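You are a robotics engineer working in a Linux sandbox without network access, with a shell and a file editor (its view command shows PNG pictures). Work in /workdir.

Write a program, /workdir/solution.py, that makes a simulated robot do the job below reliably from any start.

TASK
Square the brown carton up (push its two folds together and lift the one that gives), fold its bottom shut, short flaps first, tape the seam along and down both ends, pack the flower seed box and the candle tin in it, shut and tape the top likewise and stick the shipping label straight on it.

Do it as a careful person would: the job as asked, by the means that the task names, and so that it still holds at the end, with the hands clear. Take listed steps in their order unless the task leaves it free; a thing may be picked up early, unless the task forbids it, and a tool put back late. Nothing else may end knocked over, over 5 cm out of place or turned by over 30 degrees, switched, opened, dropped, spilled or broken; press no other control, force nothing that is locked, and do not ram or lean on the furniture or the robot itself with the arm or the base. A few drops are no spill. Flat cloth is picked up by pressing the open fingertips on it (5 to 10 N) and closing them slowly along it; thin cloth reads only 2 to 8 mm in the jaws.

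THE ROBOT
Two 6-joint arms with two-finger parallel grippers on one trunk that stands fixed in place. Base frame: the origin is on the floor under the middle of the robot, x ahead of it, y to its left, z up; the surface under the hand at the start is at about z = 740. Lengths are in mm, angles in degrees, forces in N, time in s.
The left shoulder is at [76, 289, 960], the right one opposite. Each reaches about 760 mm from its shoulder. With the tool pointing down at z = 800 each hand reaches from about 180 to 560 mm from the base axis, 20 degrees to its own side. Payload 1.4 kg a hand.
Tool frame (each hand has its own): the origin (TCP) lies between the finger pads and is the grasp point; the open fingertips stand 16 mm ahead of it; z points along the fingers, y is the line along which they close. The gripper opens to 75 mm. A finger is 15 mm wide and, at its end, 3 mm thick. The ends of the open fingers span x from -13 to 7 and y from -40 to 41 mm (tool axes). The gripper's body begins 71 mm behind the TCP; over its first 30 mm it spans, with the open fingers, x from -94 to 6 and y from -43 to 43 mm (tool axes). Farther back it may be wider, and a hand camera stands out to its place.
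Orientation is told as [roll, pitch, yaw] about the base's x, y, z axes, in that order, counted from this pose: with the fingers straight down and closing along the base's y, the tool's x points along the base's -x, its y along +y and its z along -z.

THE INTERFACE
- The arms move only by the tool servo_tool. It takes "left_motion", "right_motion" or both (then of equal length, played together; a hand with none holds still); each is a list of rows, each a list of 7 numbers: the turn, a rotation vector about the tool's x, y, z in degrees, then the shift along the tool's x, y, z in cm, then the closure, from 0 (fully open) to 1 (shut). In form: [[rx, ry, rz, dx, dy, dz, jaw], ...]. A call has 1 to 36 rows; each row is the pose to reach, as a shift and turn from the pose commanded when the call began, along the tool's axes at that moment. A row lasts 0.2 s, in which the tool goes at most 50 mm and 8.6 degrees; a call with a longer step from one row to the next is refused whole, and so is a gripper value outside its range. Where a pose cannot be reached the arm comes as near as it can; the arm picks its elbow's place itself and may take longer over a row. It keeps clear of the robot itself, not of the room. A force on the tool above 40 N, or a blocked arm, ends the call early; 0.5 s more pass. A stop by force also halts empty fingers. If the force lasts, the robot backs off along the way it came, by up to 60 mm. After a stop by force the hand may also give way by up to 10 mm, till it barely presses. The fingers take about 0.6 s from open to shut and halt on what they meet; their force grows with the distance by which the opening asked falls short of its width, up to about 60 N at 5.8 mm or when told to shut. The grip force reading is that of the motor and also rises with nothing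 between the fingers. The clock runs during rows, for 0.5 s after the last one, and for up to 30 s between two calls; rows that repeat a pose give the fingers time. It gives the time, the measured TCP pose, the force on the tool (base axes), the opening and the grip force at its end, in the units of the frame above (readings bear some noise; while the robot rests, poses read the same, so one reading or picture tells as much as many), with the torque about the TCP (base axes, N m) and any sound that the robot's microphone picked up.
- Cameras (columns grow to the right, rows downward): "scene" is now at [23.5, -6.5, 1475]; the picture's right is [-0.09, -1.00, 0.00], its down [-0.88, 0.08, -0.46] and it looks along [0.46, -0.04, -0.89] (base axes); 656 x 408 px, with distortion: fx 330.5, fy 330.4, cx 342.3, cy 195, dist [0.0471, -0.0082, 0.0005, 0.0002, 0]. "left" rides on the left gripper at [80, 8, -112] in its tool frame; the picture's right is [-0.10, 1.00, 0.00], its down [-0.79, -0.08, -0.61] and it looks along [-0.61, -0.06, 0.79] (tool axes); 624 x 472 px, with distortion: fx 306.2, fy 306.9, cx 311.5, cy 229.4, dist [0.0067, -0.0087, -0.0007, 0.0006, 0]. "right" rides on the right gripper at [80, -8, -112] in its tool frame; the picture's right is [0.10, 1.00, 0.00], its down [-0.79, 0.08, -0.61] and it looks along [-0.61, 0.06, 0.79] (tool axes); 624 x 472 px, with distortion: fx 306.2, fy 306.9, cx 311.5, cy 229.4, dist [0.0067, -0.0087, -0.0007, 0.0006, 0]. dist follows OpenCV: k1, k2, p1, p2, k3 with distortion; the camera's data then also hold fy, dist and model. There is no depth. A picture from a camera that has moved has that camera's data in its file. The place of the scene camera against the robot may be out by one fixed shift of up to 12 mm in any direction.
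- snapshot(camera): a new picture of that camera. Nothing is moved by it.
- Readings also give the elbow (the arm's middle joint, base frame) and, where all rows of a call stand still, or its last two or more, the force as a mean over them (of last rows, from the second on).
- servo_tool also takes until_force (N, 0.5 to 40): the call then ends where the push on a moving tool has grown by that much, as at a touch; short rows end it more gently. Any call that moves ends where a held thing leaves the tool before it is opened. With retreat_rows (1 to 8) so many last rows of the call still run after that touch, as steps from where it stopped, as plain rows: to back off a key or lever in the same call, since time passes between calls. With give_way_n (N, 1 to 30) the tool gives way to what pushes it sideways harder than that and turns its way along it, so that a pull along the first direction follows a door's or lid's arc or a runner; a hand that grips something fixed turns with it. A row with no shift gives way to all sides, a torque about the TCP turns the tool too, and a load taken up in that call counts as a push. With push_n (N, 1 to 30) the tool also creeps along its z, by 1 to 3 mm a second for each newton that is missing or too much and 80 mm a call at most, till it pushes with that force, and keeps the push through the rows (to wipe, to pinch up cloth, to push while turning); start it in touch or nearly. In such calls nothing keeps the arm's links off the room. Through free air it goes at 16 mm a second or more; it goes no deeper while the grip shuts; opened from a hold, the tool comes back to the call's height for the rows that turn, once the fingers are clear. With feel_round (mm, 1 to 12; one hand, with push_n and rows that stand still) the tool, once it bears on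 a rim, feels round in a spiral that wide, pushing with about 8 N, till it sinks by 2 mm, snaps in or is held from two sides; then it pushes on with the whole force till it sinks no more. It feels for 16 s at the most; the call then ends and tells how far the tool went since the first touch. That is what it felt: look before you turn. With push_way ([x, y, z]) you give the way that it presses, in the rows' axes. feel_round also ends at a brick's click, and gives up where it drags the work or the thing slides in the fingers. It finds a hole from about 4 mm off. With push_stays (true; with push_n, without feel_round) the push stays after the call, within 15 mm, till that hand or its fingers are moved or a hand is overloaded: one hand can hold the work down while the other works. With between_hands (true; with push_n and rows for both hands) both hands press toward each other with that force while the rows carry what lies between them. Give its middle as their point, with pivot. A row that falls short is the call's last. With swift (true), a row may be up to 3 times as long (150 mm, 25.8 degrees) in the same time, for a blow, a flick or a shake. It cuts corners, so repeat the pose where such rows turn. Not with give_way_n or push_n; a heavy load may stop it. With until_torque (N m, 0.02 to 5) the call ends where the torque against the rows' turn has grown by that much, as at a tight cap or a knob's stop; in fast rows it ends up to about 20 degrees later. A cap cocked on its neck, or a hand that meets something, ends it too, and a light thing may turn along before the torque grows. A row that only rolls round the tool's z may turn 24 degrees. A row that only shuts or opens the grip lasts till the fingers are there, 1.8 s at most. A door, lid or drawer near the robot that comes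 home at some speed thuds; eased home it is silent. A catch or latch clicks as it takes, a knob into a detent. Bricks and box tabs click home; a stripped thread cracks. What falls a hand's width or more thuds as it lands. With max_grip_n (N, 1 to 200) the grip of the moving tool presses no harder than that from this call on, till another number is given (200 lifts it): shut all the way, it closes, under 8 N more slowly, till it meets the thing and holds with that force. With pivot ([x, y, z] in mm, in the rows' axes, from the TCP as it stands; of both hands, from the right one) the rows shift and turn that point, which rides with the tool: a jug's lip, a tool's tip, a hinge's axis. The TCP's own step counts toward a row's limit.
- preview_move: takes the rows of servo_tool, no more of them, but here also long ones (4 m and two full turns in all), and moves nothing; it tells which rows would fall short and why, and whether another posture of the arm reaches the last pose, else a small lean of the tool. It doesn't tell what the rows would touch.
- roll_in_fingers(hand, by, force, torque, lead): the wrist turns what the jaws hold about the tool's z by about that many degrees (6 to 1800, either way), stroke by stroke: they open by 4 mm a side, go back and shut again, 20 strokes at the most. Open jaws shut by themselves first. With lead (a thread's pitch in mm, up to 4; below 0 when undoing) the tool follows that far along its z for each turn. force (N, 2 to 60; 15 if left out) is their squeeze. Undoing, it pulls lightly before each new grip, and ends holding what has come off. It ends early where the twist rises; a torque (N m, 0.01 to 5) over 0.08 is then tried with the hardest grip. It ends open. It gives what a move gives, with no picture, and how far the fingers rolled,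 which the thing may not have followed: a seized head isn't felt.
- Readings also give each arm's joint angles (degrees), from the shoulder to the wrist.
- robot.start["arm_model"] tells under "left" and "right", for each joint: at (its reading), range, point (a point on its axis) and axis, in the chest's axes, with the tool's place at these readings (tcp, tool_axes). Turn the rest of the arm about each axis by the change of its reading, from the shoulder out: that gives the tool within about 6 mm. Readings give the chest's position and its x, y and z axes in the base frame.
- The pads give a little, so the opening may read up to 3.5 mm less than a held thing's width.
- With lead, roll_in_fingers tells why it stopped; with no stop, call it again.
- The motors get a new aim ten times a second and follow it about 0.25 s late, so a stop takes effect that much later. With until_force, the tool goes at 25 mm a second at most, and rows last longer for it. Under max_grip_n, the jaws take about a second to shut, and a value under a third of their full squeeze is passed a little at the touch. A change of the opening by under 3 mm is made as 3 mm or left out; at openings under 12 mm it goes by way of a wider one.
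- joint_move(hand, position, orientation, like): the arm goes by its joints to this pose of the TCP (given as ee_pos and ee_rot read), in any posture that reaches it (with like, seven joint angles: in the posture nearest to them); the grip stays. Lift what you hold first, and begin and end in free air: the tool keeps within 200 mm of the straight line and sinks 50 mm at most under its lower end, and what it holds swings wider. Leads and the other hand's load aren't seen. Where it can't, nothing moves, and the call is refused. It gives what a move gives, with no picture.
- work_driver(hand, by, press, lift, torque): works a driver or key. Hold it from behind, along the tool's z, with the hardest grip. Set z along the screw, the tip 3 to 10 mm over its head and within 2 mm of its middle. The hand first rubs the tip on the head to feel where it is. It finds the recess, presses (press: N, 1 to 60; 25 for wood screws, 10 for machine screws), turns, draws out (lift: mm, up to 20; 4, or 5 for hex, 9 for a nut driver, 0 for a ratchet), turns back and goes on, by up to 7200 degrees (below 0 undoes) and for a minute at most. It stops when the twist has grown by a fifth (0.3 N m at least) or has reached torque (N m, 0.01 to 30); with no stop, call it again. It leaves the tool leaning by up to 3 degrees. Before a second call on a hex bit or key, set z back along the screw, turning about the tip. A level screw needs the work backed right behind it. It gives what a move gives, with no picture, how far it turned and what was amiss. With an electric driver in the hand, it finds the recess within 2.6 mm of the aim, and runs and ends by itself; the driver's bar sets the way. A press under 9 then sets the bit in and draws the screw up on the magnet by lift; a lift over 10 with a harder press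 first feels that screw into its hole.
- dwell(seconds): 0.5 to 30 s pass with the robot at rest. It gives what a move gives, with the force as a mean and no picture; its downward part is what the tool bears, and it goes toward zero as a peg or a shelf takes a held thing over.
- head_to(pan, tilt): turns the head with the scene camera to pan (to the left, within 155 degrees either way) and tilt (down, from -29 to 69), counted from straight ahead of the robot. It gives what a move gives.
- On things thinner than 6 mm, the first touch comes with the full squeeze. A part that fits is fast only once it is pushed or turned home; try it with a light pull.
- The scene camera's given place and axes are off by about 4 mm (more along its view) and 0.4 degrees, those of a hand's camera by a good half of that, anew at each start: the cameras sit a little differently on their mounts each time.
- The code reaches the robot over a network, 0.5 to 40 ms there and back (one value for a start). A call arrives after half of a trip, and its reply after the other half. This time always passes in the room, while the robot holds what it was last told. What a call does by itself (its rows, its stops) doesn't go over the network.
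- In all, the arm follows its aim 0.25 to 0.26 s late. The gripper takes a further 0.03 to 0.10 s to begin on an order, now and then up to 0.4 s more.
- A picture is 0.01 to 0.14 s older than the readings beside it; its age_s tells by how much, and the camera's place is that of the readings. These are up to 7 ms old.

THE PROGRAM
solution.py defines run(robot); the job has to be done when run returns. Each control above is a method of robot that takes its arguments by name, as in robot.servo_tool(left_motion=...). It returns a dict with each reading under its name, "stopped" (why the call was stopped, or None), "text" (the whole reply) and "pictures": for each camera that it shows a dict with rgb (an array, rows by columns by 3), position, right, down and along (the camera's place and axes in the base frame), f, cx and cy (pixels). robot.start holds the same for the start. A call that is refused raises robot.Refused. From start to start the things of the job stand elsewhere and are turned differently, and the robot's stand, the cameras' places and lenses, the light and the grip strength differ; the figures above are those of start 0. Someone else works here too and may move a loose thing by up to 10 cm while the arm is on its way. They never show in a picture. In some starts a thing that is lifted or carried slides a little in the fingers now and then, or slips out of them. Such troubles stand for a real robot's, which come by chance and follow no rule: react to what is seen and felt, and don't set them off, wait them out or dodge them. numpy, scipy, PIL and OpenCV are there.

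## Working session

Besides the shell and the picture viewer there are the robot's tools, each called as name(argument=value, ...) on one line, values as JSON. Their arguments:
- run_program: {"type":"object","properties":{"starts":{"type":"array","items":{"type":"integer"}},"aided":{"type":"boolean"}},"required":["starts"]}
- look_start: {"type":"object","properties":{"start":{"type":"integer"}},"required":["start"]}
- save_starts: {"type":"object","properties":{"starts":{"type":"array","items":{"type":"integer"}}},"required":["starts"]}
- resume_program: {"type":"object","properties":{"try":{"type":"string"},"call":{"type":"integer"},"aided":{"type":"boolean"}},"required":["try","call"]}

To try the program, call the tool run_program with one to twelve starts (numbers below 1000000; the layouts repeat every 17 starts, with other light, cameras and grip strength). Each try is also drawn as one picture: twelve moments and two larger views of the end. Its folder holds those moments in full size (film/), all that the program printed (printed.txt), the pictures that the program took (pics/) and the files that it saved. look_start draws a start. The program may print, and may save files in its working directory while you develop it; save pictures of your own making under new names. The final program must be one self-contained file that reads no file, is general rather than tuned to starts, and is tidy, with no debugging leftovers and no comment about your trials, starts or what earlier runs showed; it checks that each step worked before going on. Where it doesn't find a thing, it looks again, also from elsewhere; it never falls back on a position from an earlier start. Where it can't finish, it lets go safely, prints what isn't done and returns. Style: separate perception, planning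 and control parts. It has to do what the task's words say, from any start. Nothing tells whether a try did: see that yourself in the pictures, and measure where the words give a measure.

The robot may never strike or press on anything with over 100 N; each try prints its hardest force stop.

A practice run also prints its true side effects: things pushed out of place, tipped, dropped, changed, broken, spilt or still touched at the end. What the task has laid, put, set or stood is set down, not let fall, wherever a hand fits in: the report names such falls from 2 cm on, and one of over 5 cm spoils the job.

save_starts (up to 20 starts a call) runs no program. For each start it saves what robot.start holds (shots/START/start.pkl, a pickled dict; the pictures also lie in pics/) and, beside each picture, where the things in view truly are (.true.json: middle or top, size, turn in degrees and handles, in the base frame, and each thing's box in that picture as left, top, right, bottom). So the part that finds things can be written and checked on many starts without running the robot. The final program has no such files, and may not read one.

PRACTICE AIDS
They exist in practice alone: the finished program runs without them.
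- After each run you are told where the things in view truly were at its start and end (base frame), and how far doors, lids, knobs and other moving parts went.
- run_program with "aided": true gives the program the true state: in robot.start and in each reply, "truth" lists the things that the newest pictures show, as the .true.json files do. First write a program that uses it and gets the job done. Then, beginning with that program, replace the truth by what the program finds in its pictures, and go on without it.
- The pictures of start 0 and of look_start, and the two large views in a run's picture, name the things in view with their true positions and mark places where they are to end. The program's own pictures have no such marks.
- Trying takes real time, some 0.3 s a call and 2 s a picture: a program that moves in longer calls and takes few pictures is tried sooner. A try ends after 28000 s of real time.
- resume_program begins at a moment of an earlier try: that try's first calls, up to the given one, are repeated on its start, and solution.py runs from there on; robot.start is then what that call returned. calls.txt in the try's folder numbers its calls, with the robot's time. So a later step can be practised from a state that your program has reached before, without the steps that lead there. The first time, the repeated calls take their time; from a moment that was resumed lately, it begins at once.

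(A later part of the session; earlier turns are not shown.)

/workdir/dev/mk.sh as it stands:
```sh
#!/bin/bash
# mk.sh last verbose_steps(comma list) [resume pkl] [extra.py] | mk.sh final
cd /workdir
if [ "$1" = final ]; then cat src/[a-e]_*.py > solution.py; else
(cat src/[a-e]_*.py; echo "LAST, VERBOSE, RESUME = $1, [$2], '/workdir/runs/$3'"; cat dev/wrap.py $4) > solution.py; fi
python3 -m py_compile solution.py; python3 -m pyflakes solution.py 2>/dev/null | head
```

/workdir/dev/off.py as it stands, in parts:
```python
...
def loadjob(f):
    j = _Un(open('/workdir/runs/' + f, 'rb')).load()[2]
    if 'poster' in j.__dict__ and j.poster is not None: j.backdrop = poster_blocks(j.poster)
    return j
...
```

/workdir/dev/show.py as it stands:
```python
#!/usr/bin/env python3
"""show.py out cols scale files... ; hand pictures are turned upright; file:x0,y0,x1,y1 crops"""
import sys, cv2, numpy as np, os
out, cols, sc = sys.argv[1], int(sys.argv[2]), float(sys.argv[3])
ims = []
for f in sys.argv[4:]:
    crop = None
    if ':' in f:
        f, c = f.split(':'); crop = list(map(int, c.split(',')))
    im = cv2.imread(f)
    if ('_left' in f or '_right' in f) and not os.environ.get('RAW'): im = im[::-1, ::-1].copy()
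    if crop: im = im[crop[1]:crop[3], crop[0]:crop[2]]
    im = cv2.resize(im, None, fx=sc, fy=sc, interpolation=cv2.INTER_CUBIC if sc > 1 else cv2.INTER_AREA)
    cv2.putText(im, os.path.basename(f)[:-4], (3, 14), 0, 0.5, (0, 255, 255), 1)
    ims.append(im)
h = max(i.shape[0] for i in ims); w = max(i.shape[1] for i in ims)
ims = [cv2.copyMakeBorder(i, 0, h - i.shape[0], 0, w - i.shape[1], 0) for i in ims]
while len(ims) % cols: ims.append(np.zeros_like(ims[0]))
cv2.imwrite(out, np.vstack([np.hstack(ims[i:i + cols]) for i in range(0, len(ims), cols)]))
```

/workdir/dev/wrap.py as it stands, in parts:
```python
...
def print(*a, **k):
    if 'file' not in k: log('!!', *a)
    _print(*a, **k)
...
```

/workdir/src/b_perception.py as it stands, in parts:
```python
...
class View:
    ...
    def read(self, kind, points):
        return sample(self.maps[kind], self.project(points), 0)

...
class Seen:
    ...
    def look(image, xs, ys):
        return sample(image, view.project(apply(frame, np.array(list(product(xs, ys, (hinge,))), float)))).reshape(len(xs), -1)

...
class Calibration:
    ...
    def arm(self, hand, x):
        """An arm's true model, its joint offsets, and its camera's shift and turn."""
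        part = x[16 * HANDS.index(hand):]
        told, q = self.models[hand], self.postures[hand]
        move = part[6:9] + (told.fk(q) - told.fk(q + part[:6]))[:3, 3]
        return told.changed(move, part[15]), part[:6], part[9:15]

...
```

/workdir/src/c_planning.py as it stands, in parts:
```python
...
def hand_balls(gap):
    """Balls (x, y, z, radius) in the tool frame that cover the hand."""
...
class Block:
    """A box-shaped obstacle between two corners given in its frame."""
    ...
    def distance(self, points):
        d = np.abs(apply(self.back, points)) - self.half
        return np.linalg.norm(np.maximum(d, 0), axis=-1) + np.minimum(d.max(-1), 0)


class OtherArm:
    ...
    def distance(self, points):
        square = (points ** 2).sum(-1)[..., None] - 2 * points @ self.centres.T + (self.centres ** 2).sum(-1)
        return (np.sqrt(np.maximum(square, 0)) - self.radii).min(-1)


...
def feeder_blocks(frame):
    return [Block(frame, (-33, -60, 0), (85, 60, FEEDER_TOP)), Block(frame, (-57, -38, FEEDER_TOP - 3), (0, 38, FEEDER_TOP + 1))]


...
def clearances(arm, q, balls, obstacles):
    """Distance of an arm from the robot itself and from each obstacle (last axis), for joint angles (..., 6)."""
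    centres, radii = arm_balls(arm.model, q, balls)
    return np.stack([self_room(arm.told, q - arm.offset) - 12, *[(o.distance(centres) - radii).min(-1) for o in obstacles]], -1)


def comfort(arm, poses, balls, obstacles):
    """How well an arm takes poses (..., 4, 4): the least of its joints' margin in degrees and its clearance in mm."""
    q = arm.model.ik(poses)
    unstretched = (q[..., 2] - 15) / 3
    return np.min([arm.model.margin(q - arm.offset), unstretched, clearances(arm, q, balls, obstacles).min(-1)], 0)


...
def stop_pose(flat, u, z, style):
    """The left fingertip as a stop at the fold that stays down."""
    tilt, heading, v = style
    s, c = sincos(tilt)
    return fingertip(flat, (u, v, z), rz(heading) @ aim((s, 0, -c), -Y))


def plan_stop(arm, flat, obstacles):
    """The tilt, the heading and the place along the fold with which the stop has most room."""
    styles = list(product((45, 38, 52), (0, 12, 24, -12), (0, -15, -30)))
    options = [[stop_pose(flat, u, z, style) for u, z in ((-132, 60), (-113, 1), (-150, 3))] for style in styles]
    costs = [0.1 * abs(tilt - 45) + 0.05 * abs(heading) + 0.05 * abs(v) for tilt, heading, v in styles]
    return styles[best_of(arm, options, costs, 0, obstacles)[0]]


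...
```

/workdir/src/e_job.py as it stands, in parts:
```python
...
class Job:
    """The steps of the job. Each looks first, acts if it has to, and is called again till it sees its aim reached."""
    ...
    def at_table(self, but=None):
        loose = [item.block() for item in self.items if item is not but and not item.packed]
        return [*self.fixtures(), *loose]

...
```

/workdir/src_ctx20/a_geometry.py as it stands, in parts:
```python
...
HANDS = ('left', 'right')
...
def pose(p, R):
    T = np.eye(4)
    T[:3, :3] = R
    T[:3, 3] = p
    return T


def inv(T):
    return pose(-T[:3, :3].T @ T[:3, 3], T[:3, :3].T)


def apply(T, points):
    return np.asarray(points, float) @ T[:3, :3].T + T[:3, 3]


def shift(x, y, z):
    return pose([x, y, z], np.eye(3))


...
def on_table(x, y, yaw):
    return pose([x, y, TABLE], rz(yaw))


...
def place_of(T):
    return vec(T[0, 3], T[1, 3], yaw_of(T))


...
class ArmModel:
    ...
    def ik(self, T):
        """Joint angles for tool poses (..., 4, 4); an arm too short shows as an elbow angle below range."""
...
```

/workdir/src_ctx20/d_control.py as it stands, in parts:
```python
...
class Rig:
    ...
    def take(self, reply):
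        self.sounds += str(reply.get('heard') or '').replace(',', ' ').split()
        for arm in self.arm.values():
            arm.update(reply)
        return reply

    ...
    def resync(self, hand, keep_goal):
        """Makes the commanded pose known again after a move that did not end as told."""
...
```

resume_program(try="145_start207", call=616)

```text
start 207: the program ran to its end; ended at 924 s after 259 calls; force stops 0; side effects: none; picture: runs/147_start207/film.png
truly, at the start (base frame, mm): brown carton middle [471.0, -235.0, 742.0], turned -85.0 degrees; flower seed box middle [350.0, -44.0, 760.0], turned -15.0 degrees; brown carton inside top [427.0, -239.0, 818.0], turned -85.0 degrees; candle tin middle [468.0, 21.0, 761.0], turned -20.0 degrees; shipping label middle [577.0, -19.0, 815.0], turned -89.0 degrees; brown carton left bottom flap middle [383.0, -208.0, 748.0], turned to 0.0 degrees (shut 90.0, open 0.0); brown carton front bottom flap middle [383.0, -243.0, 742.0], turned to 0.0 degrees (shut 90.0, open 0.0); spare tape roll middle [385.0, 305.0, 764.0], turned -90.0 degrees; brown carton left wall middle [468.0, -200.0, 748.0], turned to 2.0 degrees (shut 90.0, open 0.0); brown carton back bottom flap middle [396.0, -392.0, 751.0], turned to 0.0 degrees (shut 90.0, open 0.0); brown carton back wall middle [485.0, -384.0, 751.0], turned to 178.0 degrees (shut 90.0, open 0.0); brown carton left top flap middle [553.0, -192.0, 748.0], turned to 0.0 degrees (shut 90.0, open 0.0); brown carton front top flap middle [560.0, -227.0, 742.0], turned to 0.0 degrees (shut 90.0, open 0.0); brown carton back top flap middle [573.0, -376.0, 751.0], turned to 0.0 degrees (shut 90.0, open 0.0); spare printer roll middle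 [605.0, 275.0, 780.0], turned -90.0 degrees; label feeder middle [603.0, -19.0, 777.0], turned -89.0 degrees
truly, at the end (base frame, mm): brown carton middle [449.0, -64.0, 792.0], turned -91.0 degrees; flower seed box middle [365.0, 194.0, 760.0], turned -120.0 degrees; candle tin middle [283.0, 250.0, 761.0], turned 160.0 degrees; shipping label middle [577.0, -19.0, 815.0], turned -89.0 degrees; spare tape roll middle [385.0, 305.0, 764.0], turned -90.0 degrees; brown carton left top flap middle [374.0, 45.0, 877.0], turned to 1.2 degrees (shut 90.0, open 0.0); brown carton left wall middle [374.0, 46.0, 792.0], turned to 87.4 degrees (shut 90.0, open 0.0); brown carton back top flap middle [296.0, -67.0, 881.0], turned to 1.3 degrees (shut 90.0, open 0.0); brown carton right top flap middle [370.0, -177.0, 877.0], turned to 1.4 degrees (shut 90.0, open 0.0); green tape gun middle [494.0, -631.0, 769.0], turned 4.0 degrees; brown carton left bottom flap middle [375.0, 8.0, 746.0], turned to 89.9 degrees (shut 90.0, open 0.0); brown carton right wall middle [370.0, -178.0, 792.0], turned to 87.4 degrees (shut 90.0, open 0.0); brown carton back wall middle [295.0, -67.0, 792.0], turned to 92.6 degrees (shut 90.0, open 0.0); brown carton front top flap middle [448.0, -64.0, 881.0], turned to 0.9 degrees (shut 90.0, open 0.0); spare printer roll middle [605.0, 275.0, 780.0], turned -90.0 degrees; spare tape roll middle [465.0, -805.0, 764.0], turned -90.0 degrees
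truly, parts that move: brown carton left bottom flap turns from 90 (shut) to 0 (open) degrees: 0 at the start, -0.3 to 145.9 on the way, 89.9 at the end; brown carton front bottom flap turns from 90 (shut) to 0 (open) degrees: 0 at the start, -1.5 to 90.3 on the way, 90.3 at the end; brown carton left wall turns from 90 (shut) to 0 (open) degrees: 2 at the start, 2 to 135 on the way, 87.4 at the end; brown carton back bottom flap turns from 90 (shut) to 0 (open) degrees: 0 at the start, -11.9 to 90.3 on the way, 90.3 at the end; brown carton back wall turns from 90 (shut) to 0 (open) degrees: 178 at the start, 45 to 178 on the way, 92.6 at the end; brown carton left top flap turns from 90 (shut) to 0 (open) degrees: 0 at the start, 0 to 13.7 on the way, 1.2 at the end; brown carton front top flap turns from 90 (shut) to 0 (open) degrees: 0 at the start, -2.9 to 4.8 on the way, 0.9 at the end; brown carton back top flap turns from 90 (shut) to 0 (open) degrees: 0 at the start, -8.5 to 9.6 on the way, 1.3 at the end
[8:301] [9:302] [10:302] [11:492] end [558, 924.5]
```

```bash
cd /workdir && grep -v "held_up\| roll " runs/147_start207/log.txt | head -40; cat > dev/x_sync3.py <<'EOF'
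def fixup(job):
    job.rig.take(job.rig.robot.start); job.view = None
    for h in HANDS: job.rig.resync(h, False); job.rig.arm[h].gap = job.rig.arm[h].width
    job.state, job.flaps = 'tumbled', (88, 90, 90); job.carton.frame = job.places.bottom_along @ shift(35, 0, 0)
    Job.invert = lambda j: True
    fe, te = Job.fold_end, Job.tape_end
    Job.fold_end = lambda j, up: fe(j, up) if up else True
    Job.tape_end = lambda j, up: te(j, up) if up else True
EOF
dev/mk.sh 14 "" 146_start208/state8.pkl dev/x_sync3.py
```

```text
300 697s RESYNC left
301 697s RESYNC right
301 697s == step 8 stand it bottom up
302 697s find carton [ 418.5 -168.7    0.6] [89. 82. 50. 56.] q0.92
302 697s observe inverted
302 697s == step 9 fold the bottom shut
302 697s find carton [ 418.7 -168.6    0.5] [89. 83. 50. 55.] q0.92
302 697s == step 10 tape the bottom
302 697s find carton [ 418.5 -168.5    0.4] [89. 83. 51. 55.] q0.92
302 697s find tape gun [ 591.6 -363.8  -39.2] gun_on_roll_shape q0.68
315 719s find carton [ 418.8 -168.7    1. ] [89. 81. 49. 55.] q0.91
315 719s find tape gun [ 486.3 -456.   -59.2] gun_shape q0.63
321 726s approach right tape gun [ 489.2 -461.6  -59.1]
335 736s grip right 22.1 16.7 -1,1,1
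337 738s grip right 21.8 58.3 -1,1,1
352 758s   refit q0.50 d21
352 758s roller off [-1.2 -8.8  1.3]
353 758s   refit q0.91 d2
492 854s find carton [ 425.7 -175.4    4.5] [89. 89. 85. 86.] q0.97
492 854s tape length 67
492 854s find tape gun [ 492.3 -634.2    4.3] gun_shape q0.75
492 854s == step 11 turn the carton over
492 854s find carton [ 425.5 -175.2    4.4] [88. 89. 86. 90.] q0.96
501 865s   refit q0.95 d1
530 889s tape length -145
530 889s find carton [ 464.7 -171.     4.4] [] q0.86
541 901s   refit q0.86 d3
545 907s grip right 3.4 13.1 -3,-4,-17
558 924s find carton [371.1 -65.3 -91. ] [93.  3.  5.  2.] q0.94
558 924s !! end [558, 924.5]
```

resume_program(try="145_start208", call=654)

```text
start 208: the program ran to its end; ended at 857 s after 183 calls; force stops 0; side effects: none; picture: runs/148_start208/film.png
truly, at the start (base frame, mm): brown carton middle [399.0, -160.0, 742.0], turned -95.0 degrees; flower seed box middle [315.0, 69.0, 760.0], turned 167.0 degrees; brown carton inside top [355.0, -156.0, 818.0], turned -95.0 degrees; candle tin middle [388.0, 216.0, 761.0], turned 12.0 degrees; shipping label middle [567.0, 91.0, 815.0], turned -122.0 degrees; brown carton left bottom flap middle [318.0, -117.0, 748.0], turned to 0.0 degrees (shut 90.0, open 0.0); brown carton front bottom flap middle [311.0, -152.0, 742.0], turned to 0.0 degrees (shut 90.0, open 0.0); brown carton left wall middle [402.0, -125.0, 748.0], turned to 2.0 degrees (shut 90.0, open 0.0); brown carton back bottom flap middle [297.0, -301.0, 751.0], turned to 0.0 degrees (shut 90.0, open 0.0); brown carton back wall middle [385.0, -310.0, 751.0], turned to 178.0 degrees (shut 90.0, open 0.0); brown carton left top flap middle [487.0, -133.0, 748.0],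 turned to 0.0 degrees (shut 90.0, open 0.0); spare tape roll middle [385.0, 355.0, 764.0], turned -90.0 degrees; brown carton front top flap middle [488.0, -169.0, 742.0], turned to 0.0 degrees (shut 90.0, open 0.0); label feeder middle [589.0, 77.0, 777.0], turned -122.0 degrees; brown carton back top flap middle [473.0, -318.0, 751.0], turned to 0.0 degrees (shut 90.0, open 0.0); spare printer roll middle [605.0, 325.0, 780.0], turned -90.0 degrees
truly, at the end (base frame, mm): brown carton middle [308.0, -72.0, 792.0], turned 90.0 degrees; flower seed box middle [432.0, -68.0, 767.0], turned -91.0 degrees; candle tin middle [367.0, -83.0, 767.0], turned -83.0 degrees; shipping label middle [567.0, 91.0, 815.0], turned -122.0 degrees; spare tape roll middle [385.0, 355.0, 764.0], turned -90.0 degrees; brown carton right top flap middle [384.0, 43.0, 877.0], turned to 0.1 degrees (shut 90.0, open 0.0); green tape gun middle [464.0, -525.0, 769.0], turned 4.0 degrees; brown carton right wall middle [384.0, 43.0, 792.0], turned to 87.6 degrees (shut 90.0, open 0.0); brown carton left top flap middle [385.0, -179.0, 877.0], turned to 1.3 degrees (shut 90.0, open 0.0); brown carton front top flap middle [307.0, -72.0, 881.0], turned to -0.9 degrees (shut 90.0, open 0.0); spare tape roll middle [465.0, -755.0, 764.0], turned -90.0 degrees; brown carton right bottom flap middle [386.0, 5.0, 746.0], turned to 90.0 degrees (shut 90.0, open 0.0); brown carton left wall middle [385.0, -180.0, 792.0], turned to 87.6 degrees (shut 90.0, open 0.0); spare printer roll middle [605.0, 325.0, 780.0], turned -90.0 degrees
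truly, parts that move: brown carton left bottom flap turns from 90 (shut) to 0 (open) degrees: 0 at the start, 0 to 143.5 on the way, 90 at the end; brown carton front bottom flap turns from 90 (shut) to 0 (open) degrees: 0 at the start, -0.3 to 90.3 on the way, 90.3 at the end; brown carton left wall turns from 90 (shut) to 0 (open) degrees: 2 at the start, 2 to 135 on the way, 87.6 at the end; brown carton back bottom flap turns from 90 (shut) to 0 (open) degrees: 0 at the start, -11.2 to 90.3 on the way, 90.3 at the end; brown carton back wall turns from 90 (shut) to 0 (open) degrees: 178 at the start, 45 to 178 on the way, 92.4 at the end; brown carton left top flap turns from 90 (shut) to 0 (open) degrees: 0 at the start, 0 to 3.9 on the way, 1.3 at the end; brown carton front top flap turns from 90 (shut) to 0 (open) degrees: 0 at the start, -2.5 to 5.2 on the way, -0.9 at the end; brown carton back top flap turns from 90 (shut) to 0 (open) degrees: 0 at the start, -1.2 to 4 on the way, 0.9 at the end
[8:230] [9:230] [10:230] [11:230] [12:231] trouble: the flower seed box has been moved
[13:363] end [411, 857.0]
```

```bash
cd /workdir; grep -v "held_up\| roll " runs/148_start208/log.txt | sed -n 6,24p; dev/mk.sh 10 9 146_start207/state8.pkl dev/x_sync0.py; P=runs/145_start207/pics; python3 dev/show.py tmp/a.png 3 1.0 $P/389_scene.png $P/398_scene.png $P/413_scene.png $P/422_scene.png $P/435_scene.png $P/442_scene.png $P/261_scene.png $P/285_scene.png $P/309_scene.png
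```

```text
230 684s == step 11 turn the carton over
231 684s find carton [ 351.3 -102.1   38.4] [93.  2.  3.  4.] q0.94
231 684s == step 12 pack the flower seed box
231 684s find carton [ 351.4 -102.1   38.4] [93.  2.  2.  4.] q0.94
240 698s grip right 3.1 18.1 1,1,3
249 711s find carton [383.5 -68.4 -89.7] [92.  2.  4.  1.] q0.92
249 711s find flower seed box [ 282.1  221.4 -179.3] [] q0.82
249 711s best_grip left flower seed box 15.3
259 720s approach left flower seed box [281.3 220.9 179.9]
265 723s !! trouble: the flower seed box has been moved
272 727s find carton [383.4 -68.2 -89.7] [93.  2.  4.  2.] q0.91
272 727s find flower seed box [284.5 301.2   7.2] [] q0.74
272 727s best_grip left flower seed box 0.4
272 727s best_grip left flower seed box 7.8
272 727s best_grip right flower seed box -1.8
282 736s approach left flower seed box [285.2 300.6   6.6]
294 744s grip left 42.3 11.4 1,0,3
315 767s find carton [383.4 -68.3 -89.7] [93.  2.  4.  1.] q0.91
315 767s find flower seed box [287.2 217.2  78.9] [] q0.80
```

View /workdir/tmp/a.png

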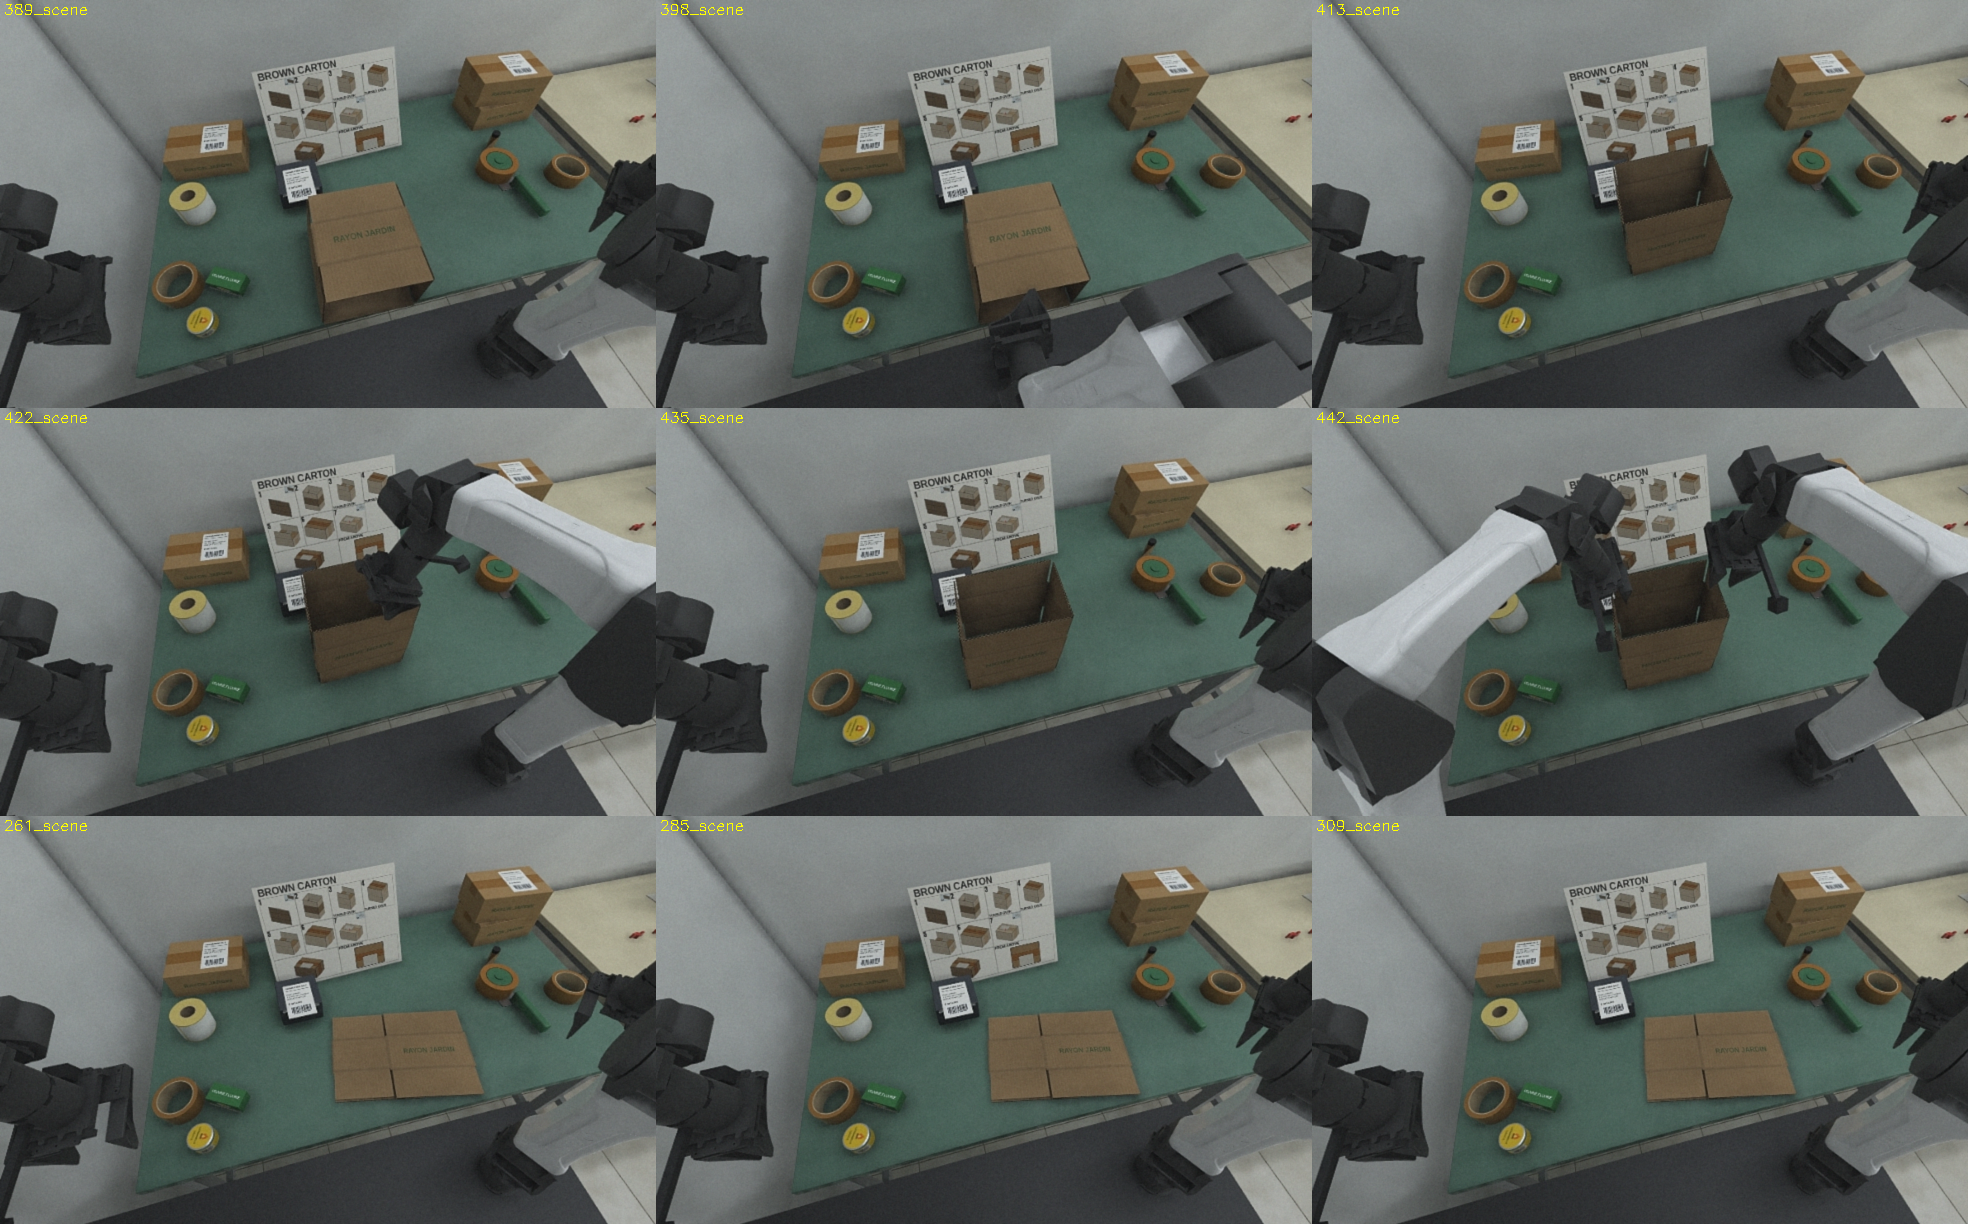

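```bash
cd /workdir && sed -n 228,294p runs/145_start207/calls.txt | grep -v preview | tr '\n' ';'; sed -n '/== step 7/,$p' runs/146_start207/log.txt | head; grep plan_places runs/146_start207/log.txt; for f in plan_stop stop_pose free_lean; do sed -n "/^def $f(/,/^\$/p" src/[ac]_*.py; done; grep -n "STOP_STYLES" src/*.py
cat > dev/x_peek.py <<'EOF'
def fixup(job):
    s = job.rig.robot.start; job.rig.take(s)
    a = job.rig.left
    print('pose', a.pose[:3, 3], a.pose[:3, 2] * 100, 'F', s['left_force'], 'q', s['left_joint angles'], 'lo', a.told.lo, 'hi', a.told.hi)
    job.rig.look(); job.rig.look('left')
    raise SystemExit
EOF
dev/mk.sh 8 7 146_start207/state7.pkl dev/x_peek.py
```

```text
228 282.5 s servo_tool;229 283.5 s dwell;230 283.5 s snapshot;232 287.4 s servo_tool;233 287.4 s snapshot;235 299.8 s servo_tool;237 302.5 s servo_tool;239 303.8 s servo_tool;241 304.6 s servo_tool;243 305.3 s servo_tool;245 306.8 s servo_tool;247 308.4 s servo_tool;249 309.7 s servo_tool;251 311.2 s servo_tool;253 314.5 s servo_tool;255 317.3 s servo_tool;256 317.3 s snapshot;258 322.1 s servo_tool;260 324.8 s servo_tool;262 326.2 s servo_tool;264 326.9 s servo_tool;266 327.6 s servo_tool;268 328.9 s servo_tool;270 330.5 s servo_tool;272 331.8 s servo_tool;274 333.3 s servo_tool;276 336.6 s servo_tool;278 339.4 s servo_tool;279 339.4 s snapshot;281 344.1 s servo_tool;283 346.8 s servo_tool;285 348.2 s servo_tool;287 348.9 s servo_tool;289 349.8 s servo_tool;291 350.5 s servo_tool;292 350.5 s snapshot;294 352.1 s servo_tool;246 298s == step 7 square the carton up
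246 298s find carton [ 404.1 -182.9 -106.6] [] q0.97
246 298s observe flat
248 310s held_up -2,0,-2
250 312s held_up 1,3,2
259 316s    pic w=2 c[406, -182, 742] y-107 t0
259 316s   refit q0.97 d2
261 317s play TOUCH [-4.7  3.  -2.5] [ 0.2 -2.8  8.7]
263 319s play TOUCH [-6.4  0.4 -1.2] [1.2 3.5 9.9]
296 364s held_up -1,-3,-6
55 67s plan_places [[405, -175, -105], [400, -125, -90], [420, -160, 0], [375, -60, -90], [460, -190, 4]]
def plan_stop(arm, flat, obstacles):
    """The tilt, the heading and the place along the fold with which the stop has most room."""
    styles = list(product((45, 38, 52), (0, 12, 24, -12), (0, -15, -30)))
    options = [[stop_pose(flat, u, z, style) for u, z in ((-132, 60), (-113, 1), (-150, 3))] for style in styles]
    costs = [0.1 * abs(tilt - 45) + 0.05 * abs(heading) + 0.05 * abs(v) for tilt, heading, v in styles]
    return styles[best_of(arm, options, costs, 0, obstacles)[0]]

def stop_pose(flat, u, z, style):
    """The left fingertip as a stop at the fold that stays down."""
    tilt, heading, v = style
    s, c = sincos(tilt)
    return fingertip(flat, (u, v, z), rz(heading) @ aim((s, 0, -c), -Y))

def free_lean(style):
    """How far the tube may lean toward the hand that stops it."""
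    tilt, heading, _ = style
    return np.clip(61 + tilt + min(heading, 0), 95, 100)
```

resume_program(try="145_start207", call=243)

```text
start 207: the program ran to its end; ended at 306 s after 3 calls; force stops 0; side effects: wo label is still touched; picture: runs/149_start207/film.png
truly, at the start (base frame, mm): brown carton middle [471.0, -235.0, 742.0], turned -85.0 degrees; flower seed box middle [350.0, -44.0, 760.0], turned -15.0 degrees; brown carton inside top [427.0, -239.0, 818.0], turned -85.0 degrees; candle tin middle [468.0, 21.0, 761.0], turned -20.0 degrees; shipping label middle [577.0, -19.0, 815.0], turned -89.0 degrees; brown carton left bottom flap middle [383.0, -208.0, 748.0], turned to 0.0 degrees (shut 90.0, open 0.0); brown carton front bottom flap middle [383.0, -243.0, 742.0], turned to 0.0 degrees (shut 90.0, open 0.0); spare tape roll middle [385.0, 305.0, 764.0], turned -90.0 degrees; brown carton left wall middle [468.0, -200.0, 748.0], turned to 2.0 degrees (shut 90.0, open 0.0); brown carton back bottom flap middle [396.0, -392.0, 751.0], turned to 0.0 degrees (shut 90.0, open 0.0); brown carton back wall middle [485.0, -384.0, 751.0], turned to 178.0 degrees (shut 90.0, open 0.0); brown carton left top flap middle [553.0, -192.0, 748.0], turned to 0.0 degrees (shut 90.0, open 0.0); brown carton front top flap middle [560.0, -227.0, 742.0], turned to 0.0 degrees (shut 90.0, open 0.0); brown carton back top flap middle [573.0, -376.0, 751.0], turned to 0.0 degrees (shut 90.0, open 0.0); spare printer roll middle [605.0, 275.0, 780.0], turned -90.0 degrees; label feeder middle [603.0, -19.0, 777.0], turned -89.0 degrees
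truly, at the end (base frame, mm): brown carton middle [399.0, -184.0, 742.0], turned -101.0 degrees; flower seed box middle [365.0, 194.0, 760.0], turned -120.0 degrees; brown carton inside top [355.0, -175.0, 819.0], turned -101.0 degrees; candle tin middle [283.0, 250.0, 761.0], turned 160.0 degrees; shipping label middle [577.0, -19.0, 815.0], turned -89.0 degrees; brown carton right wall middle [363.0, -365.0, 744.0], turned to 2.0 degrees (shut 90.0, open 0.0); brown carton left wall middle [406.0, -149.0, 748.0], turned to 2.0 degrees (shut 90.0, open 0.0); brown carton right bottom flap middle [280.0, -349.0, 744.0], turned to -0.0 degrees (shut 90.0, open 0.0); brown carton back wall middle [370.0, -331.0, 751.0], turned to 178.0 degrees (shut 90.0, open 0.0); brown carton left top flap middle [489.0, -166.0, 748.0], turned to 0.0 degrees (shut 90.0, open 0.0); brown carton left bottom flap middle [322.0, -133.0, 748.0], turned to 0.4 degrees (shut 90.0, open 0.0); brown carton back bottom flap middle [283.0, -314.0, 751.0], turned to 0.0 degrees (shut 90.0, open 0.0); brown carton back top flap middle [457.0, -348.0, 751.0], turned to 0.5 degrees (shut 90.0, open 0.0); brown carton front top flap middle [486.0, -201.0, 742.0], turned to 0.0 degrees (shut 90.0, open 0.0); brown carton front bottom flap middle [312.0, -167.0, 742.0], turned to -0.0 degrees (shut 90.0, open 0.0); label feeder middle [603.0, -19.0, 777.0], turned -89.0 degrees
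truly, parts that move: brown carton left bottom flap turns from 90 (shut) to 0 (open) degrees: 0 at the start, 0 to 0.5 on the way, 0.4 at the end; brown carton front bottom flap turns from 90 (shut) to 0 (open) degrees: 0 at the start, -0.1 to 0 on the way, -0 at the end; brown carton left wall turns from 90 (shut) to 0 (open) degrees: 2 at the start, 2 to 2 on the way, 2 at the end; brown carton back bottom flap turns from 90 (shut) to 0 (open) degrees: 0 at the start, 0 to 0 on the way, 0 at the end; brown carton back wall turns from 90 (shut) to 0 (open) degrees: 178 at the start, 178 to 178 on the way, 178 at the end; brown carton left top flap turns from 90 (shut) to 0 (open) degrees: 0 at the start, 0 to 0 on the way, 0 at the end; brown carton front top flap turns from 90 (shut) to 0 (open) degrees: 0 at the start, 0 to 0 on the way, 0 at the end; brown carton back top flap turns from 90 (shut) to 0 (open) degrees: 0 at the start, 0 to 0.5 on the way, 0.5 at the end
pose [427.2 -48.6 787.4] [  2.1 -72.5 -68.8] F [-16.1, 14.8, 24.1] q [28.2, 54.1, 0.0, 84.5, 15.3, 49.6, 37.3] lo [-148.  -88.    2.  -88.    2. -118.] hi [173. 118. 175.  88. 178. 118.]
```

```bash
cd /workdir && ls runs/149_start207/pics; P=runs/149_start207/pics; python3 dev/show.py tmp/a.png 2 2.0 $(ls $P/*_scene.png | tail -1):150,100,500,350 $(ls $P/*_left.png | tail -1):0,0,624,400; for f in feeder_blocks clearances; do sed -n "/^def $f(/,/^\$/p" src/[ac]_*.py; done; sed -n '/^def choose_place/,$p' src/c_planning.py
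```

```text
276_scene.json
276_scene.png
278_left.json
278_left.png
def feeder_blocks(frame):
    return [Block(frame, (-33, -60, 0), (85, 60, FEEDER_TOP)), Block(frame, (-57, -38, FEEDER_TOP - 3), (0, 38, FEEDER_TOP + 1))]

def clearances(arm, q, balls, obstacles):
    """Distance of an arm from the robot itself and from each obstacle (last axis), for joint angles (..., 6)."""
    centres, radii = arm_balls(arm.model, q, balls)
    return np.stack([self_room(arm.told, q - arm.offset) - 12, *[(o.distance(centres) - radii).min(-1) for o in obstacles]], -1)

def choose_place(arms, table, obstacles, preferred, nearer, yaws, footprint, key_poses):
    """The place on the table where the carton has room and both arms reach what is to be done there."""
    steps = np.array(list(product(range(-nearer, 61, 10), range(-80, 81, 10), yaws)), float)
    frames = np.array([on_table(*(preferred + step)) for step in steps])
    points = np.einsum('fij,nj->fni', frames[:, :3, :3], footprint) + frames[:, None, :3, 3]
    edge = table.from_edge(points)
    inland = np.where(table.room(points) < edge - 6, table.room(points), 99)
    worth = 2 * np.minimum(inland - 22, 0).min(1) + 40 * (np.mean(edge > 0, 1) - 1) - np.linalg.norm(steps * (0.05, 0.04, 0.1), axis=1)
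    worth += 4 * np.min([obstacle.distance(points + FEEDER_TOP * Z).min(1) - 14 for obstacle in obstacles], 0).clip(max=0)
    for hand, poses, balls in key_poses:
        ease = comfort(arms[hand], frames[:, None] @ np.array(poses), balls, obstacles).min(1)
        worth += np.minimum(ease, 8) + 3 * np.minimum(ease, 3)
    return frames[worth.argmax()]


def patch(low, high):
    """Points on the table that fill a rectangle."""
    xs, ys = (np.linspace(a, b, int((b - a) / 25) + 2) for a, b in zip(low, high))
    return np.array([(x, y, 0) for x in xs for y in ys])


class Places:
    """Where the carton is to be for each piece of work."""

    def __init__(self, arms, table, obstacles, items):
        def choose(preferred, yaws, footprint, *key_poses, nearer=60):
            return choose_place(arms, table, obstacles, vec(*preferred), nearer, yaws, footprint, key_poses)

        def folding(yaw, short, upright):
            fold = Folding(spin(yaw), short, upright)
            return [(hand, [spin(-yaw) @ T for T in fold.key_poses(hand)], hand_balls(30)) for hand in HANDS]

        def taping(upright):
            poses = taping_key_poses(BASE, upright)
            return [('left', poses['left'], hand_balls(OPENING)), ('right', poses['right'], GUN_IN_HAND)]

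        carton = patch((-115, -80), (115, 80))
        lifting = [lift_pose(BASE, 280, 0), arc_pose(BASE, 90, 143), arc_pose(BASE, 137, 143)]
        self.flat = choose((405, -115, -90), range(-20, 21, 5), np.vstack([patch((-112, -127), (262, 127)), patch((-150, -20), (295, 20))]),
                           ('right', lifting, hand_balls(7)), ('left', [stop_pose(BASE, -150, 3, (40, 15, -10))], hand_balls(0)), nearer=10)
        self.bottom_across = choose((400, -125, -90), (0,), carton, *folding(-90, True, False))
        self.bottom_along = choose((410, -130, 0), (0,), carton, *folding(0, False, False), *taping(False),
                                   *[(hand, [pads(BASE, *p)[hand] for p in TUMBLE], hand_balls(OPENING)) for hand in HANDS])
        self.top_across = choose((385, -70, -90), (-8, 0, 8), carton, *folding(-90, True, True),
                                 ('left', [reach_in(BASE, *p) for item in items for p in item.way], hand_balls(50)))
        self.top_along = choose((420, -110, 0), range(0, 21, 4), carton, *folding(0, False, True), *taping(True))
        self.aside = choose((360, -20, 0), (0,), carton)
        self.busy_to = max(self.flat[1, 3] + 250, self.top_across[1, 3] + 185)
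```

View /workdir/tmp/a.png

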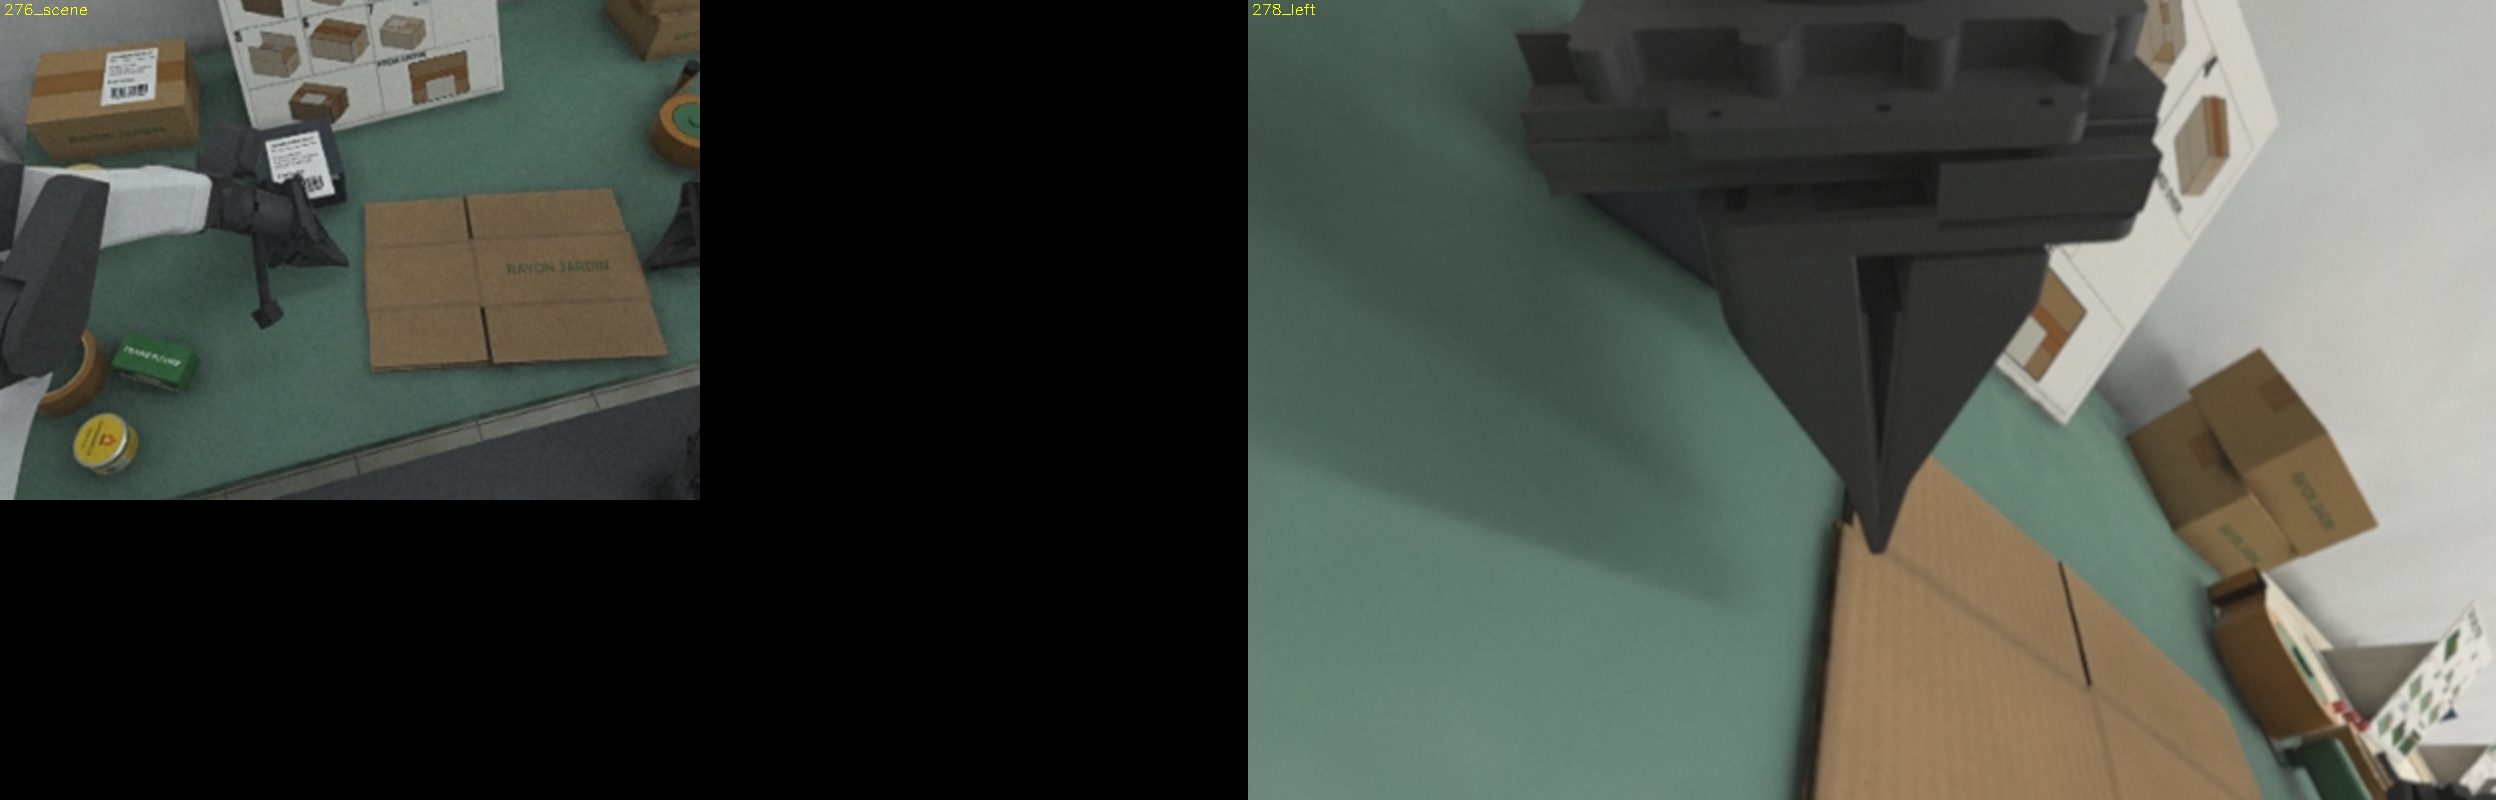

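```bash
cd /workdir && grep -n "feeder_blocks" src/*.py; sed -n '/^class Block/,/^class /p' src/c_planning.py | head -22; grep -n "^FINGER" src/*.py; cat > tmp/t4.py <<'EOF'
exec(open('/workdir/dev/off.py').read())
job=loadjob('146_start207/state7.pkl'); arm=job.rig.left
print('feeder',place_of(job.feeder))
flat=on_table(399,-184,-101); st=plan_stop(arm,flat,job.at_table()); print(st)
for u,z in ((-132,60),(-131,48),(-130,36),(-129,24),(-127,12),(-113,1),(-150,3),(-170,45),(-190,90)):
    T=stop_pose(flat,u,z,st); b=hand_balls(0); p=apply(T,b[:,:3]); d=feeder_blocks(job.feeder)[1].distance(p)-b[:,3]; i=d.argmin()
    print(u,z,T[:3,3],T[:3,2]*100,round(d[i],1),b[i],apply(inv(job.feeder),p[i]), clearances(arm,arm.model.ik(T),b,feeder_blocks(job.feeder)))
full=[*job.at_table(),Block(job.feeder,(-57,-38,0),(0,38,76))]
for st in product((45,38,52),(0,12,24,-12),(0,-30)):
    print(st,comfort(arm,np.array([stop_pose(flat,u,z,st) for u,z in ((-132,60),(-127,12),(-113,1),(-150,3))]),hand_balls(0),full),end='; ')
EOF
python3 tmp/t4.py
```

```text
src/c_planning.py:87:def feeder_blocks(frame):
src/e_job.py:282:        return [*self.tall, *feeder_blocks(self.feeder), *gun_blocks(self.gun), *self.clutter, *BODY]
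src/e_job.py:429:        self.table = TableMap(self.overview(), [apply(self.carton.frame, flat_shape()['card'][0]), *loose], feeder_blocks(self.feeder)[1])
src/e_job.py:886:        obstacles = [TABLE_TOP, *self.tall, *feeder_blocks(self.feeder), *self.carton_blocks()]
class Block:
    """A box-shaped obstacle between two corners given in its frame."""

    def __init__(self, frame, low, high):
        self.back = inv(frame @ shift(*(vec(*low) + vec(*high)) / 2))
        self.half = np.abs(vec(*high) - vec(*low)) / 2

    def distance(self, points):
        d = np.abs(apply(self.back, points)) - self.half
        return np.linalg.norm(np.maximum(d, 0), axis=-1) + np.minimum(d.max(-1), 0)


class OtherArm:
src/b_perception.py:572:FINGERTIPS = np.array([(2.5, -38.6, 14), (2.5, 38.6, 14)])
src/c_planning.py:3:FINGER = ((16, -4, 3), (0, -20, 7), (-18, -40, 13), (-35, -60, 19), (-55, -80, 26), (-72, -90, 28))
feeder [582.4 -18.2   0.8]
(45, 12, 0)
-132 60 [425.5 -43.8 810.6] [  1.2 -70.7 -70.7] 24.9 [-80.  26. -56.   1.] [-77.5  34.9  91.8] [160.7  35.7  24.9]
-131 48 [425.3 -44.8 798.6] [  1.2 -70.7 -70.7] 19.3 [-90.  28. -73.   1.] [-67.7  47.3  90.4] [158.4  31.5  19.3]
-130 36 [425.1 -45.8 786.6] [  1.2 -70.7 -70.7] 13.0 [-90.  28. -73.   1.] [-67.9  46.4  78.4] [156.9  31.   13. ]
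-129 24 [424.9 -46.7 774.6] [  1.2 -70.7 -70.7] 12.2 [-92.   0. -74.   2.] [-66.1  26.3  86.9] [156.2  31.2  12.2]
-127 12 [424.5 -48.7 762.6] [  1.2 -70.7 -70.7] 7.5 [-92.   0. -74.   2.] [-66.5  24.3  74.9] [155.8  31.5   7.5]
-113 1 [421.9 -62.4 751.6] [  1.2 -70.7 -70.7] 10.4 [-92.   0. -92.   2.] [-69.4  23.4  76.7] [153.2  34.3  10.4]
-150 3 [428.9 -26.1 753.6] [  1.2 -70.7 -70.7] 9.8 [-92.   0. -74.   2.] [-61.8  46.9  65.9] [160.1  26.8   9.8]
-170 45 [432.8  -6.5 795.6] [  1.2 -70.7 -70.7] 26.8 [-80.  -0. -56.   1.] [-69.7  53.7  95.2] [165.3  37.7  26.8]
-190 90 [436.6  13.1 840.6] [  1.2 -70.7 -70.7] 56.8 [-60.  19. -36.   1.] [-85.6  72.5 112.6] [179.2  64.3  56.8]
(45, 0, 0) [15.9 -8.  -9.3 -8.3]; (45, 0, -30) [21.3 19.8 20.1 19.7]; (45, 12, 0) [22.8  7.5 10.3  8.1]; (45, 12, -30) [26.3 26.4 25.9 26.9]; (45, 24, 0) [27.1 23.1 25.1 19.8]; (45, 24, -30) [30.2 30.2 29.7 30.7]; (45, -12, 0) [  7.1 -21.9 -24.2 -17.3]; (45, -12, -30) [14.7  2.4  5.2  2.8]; (38, 0, 0) [15.2 -8.6 -8.  -4.9]; (38, 0, -30) [20.  19.5 19.7 21. ]; (38, 12, 0) [20.8  9.3 10.3  2.8]; (38, 12, -30) [24.5 24.8 24.3 25.5]; (38, 24, 0) [24.9 21.8 23.8 19.6]; (38, 24, -30) [28.2 28.4 27.8 29.1]; (38, -12, 0) [  5.9 -19.9 -17.9 -17.4]; (38, -12, -30) [14.   5.   7.8  2.5]; (52, 0, 0) [ 4.9 -5.5 -7.4 -6.9]; (52, 0, -30) [20.7 19.4 19.4 19.6]; (52, 12, 0) [20.7  7.5 10.4  6.5]; (52, 12, -30) [27.9 27.7 27.2 28. ]; (52, 24, 0) [29.  26.3 24.6 21.4]; (52, 24, -30) [32.  31.7 31.1 32.1]; (52, -12, 0) [  4.5 -23.3 -26.1 -17.8]; (52, -12, -30) [7.6 0.4 3.2 1.6]; 
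```

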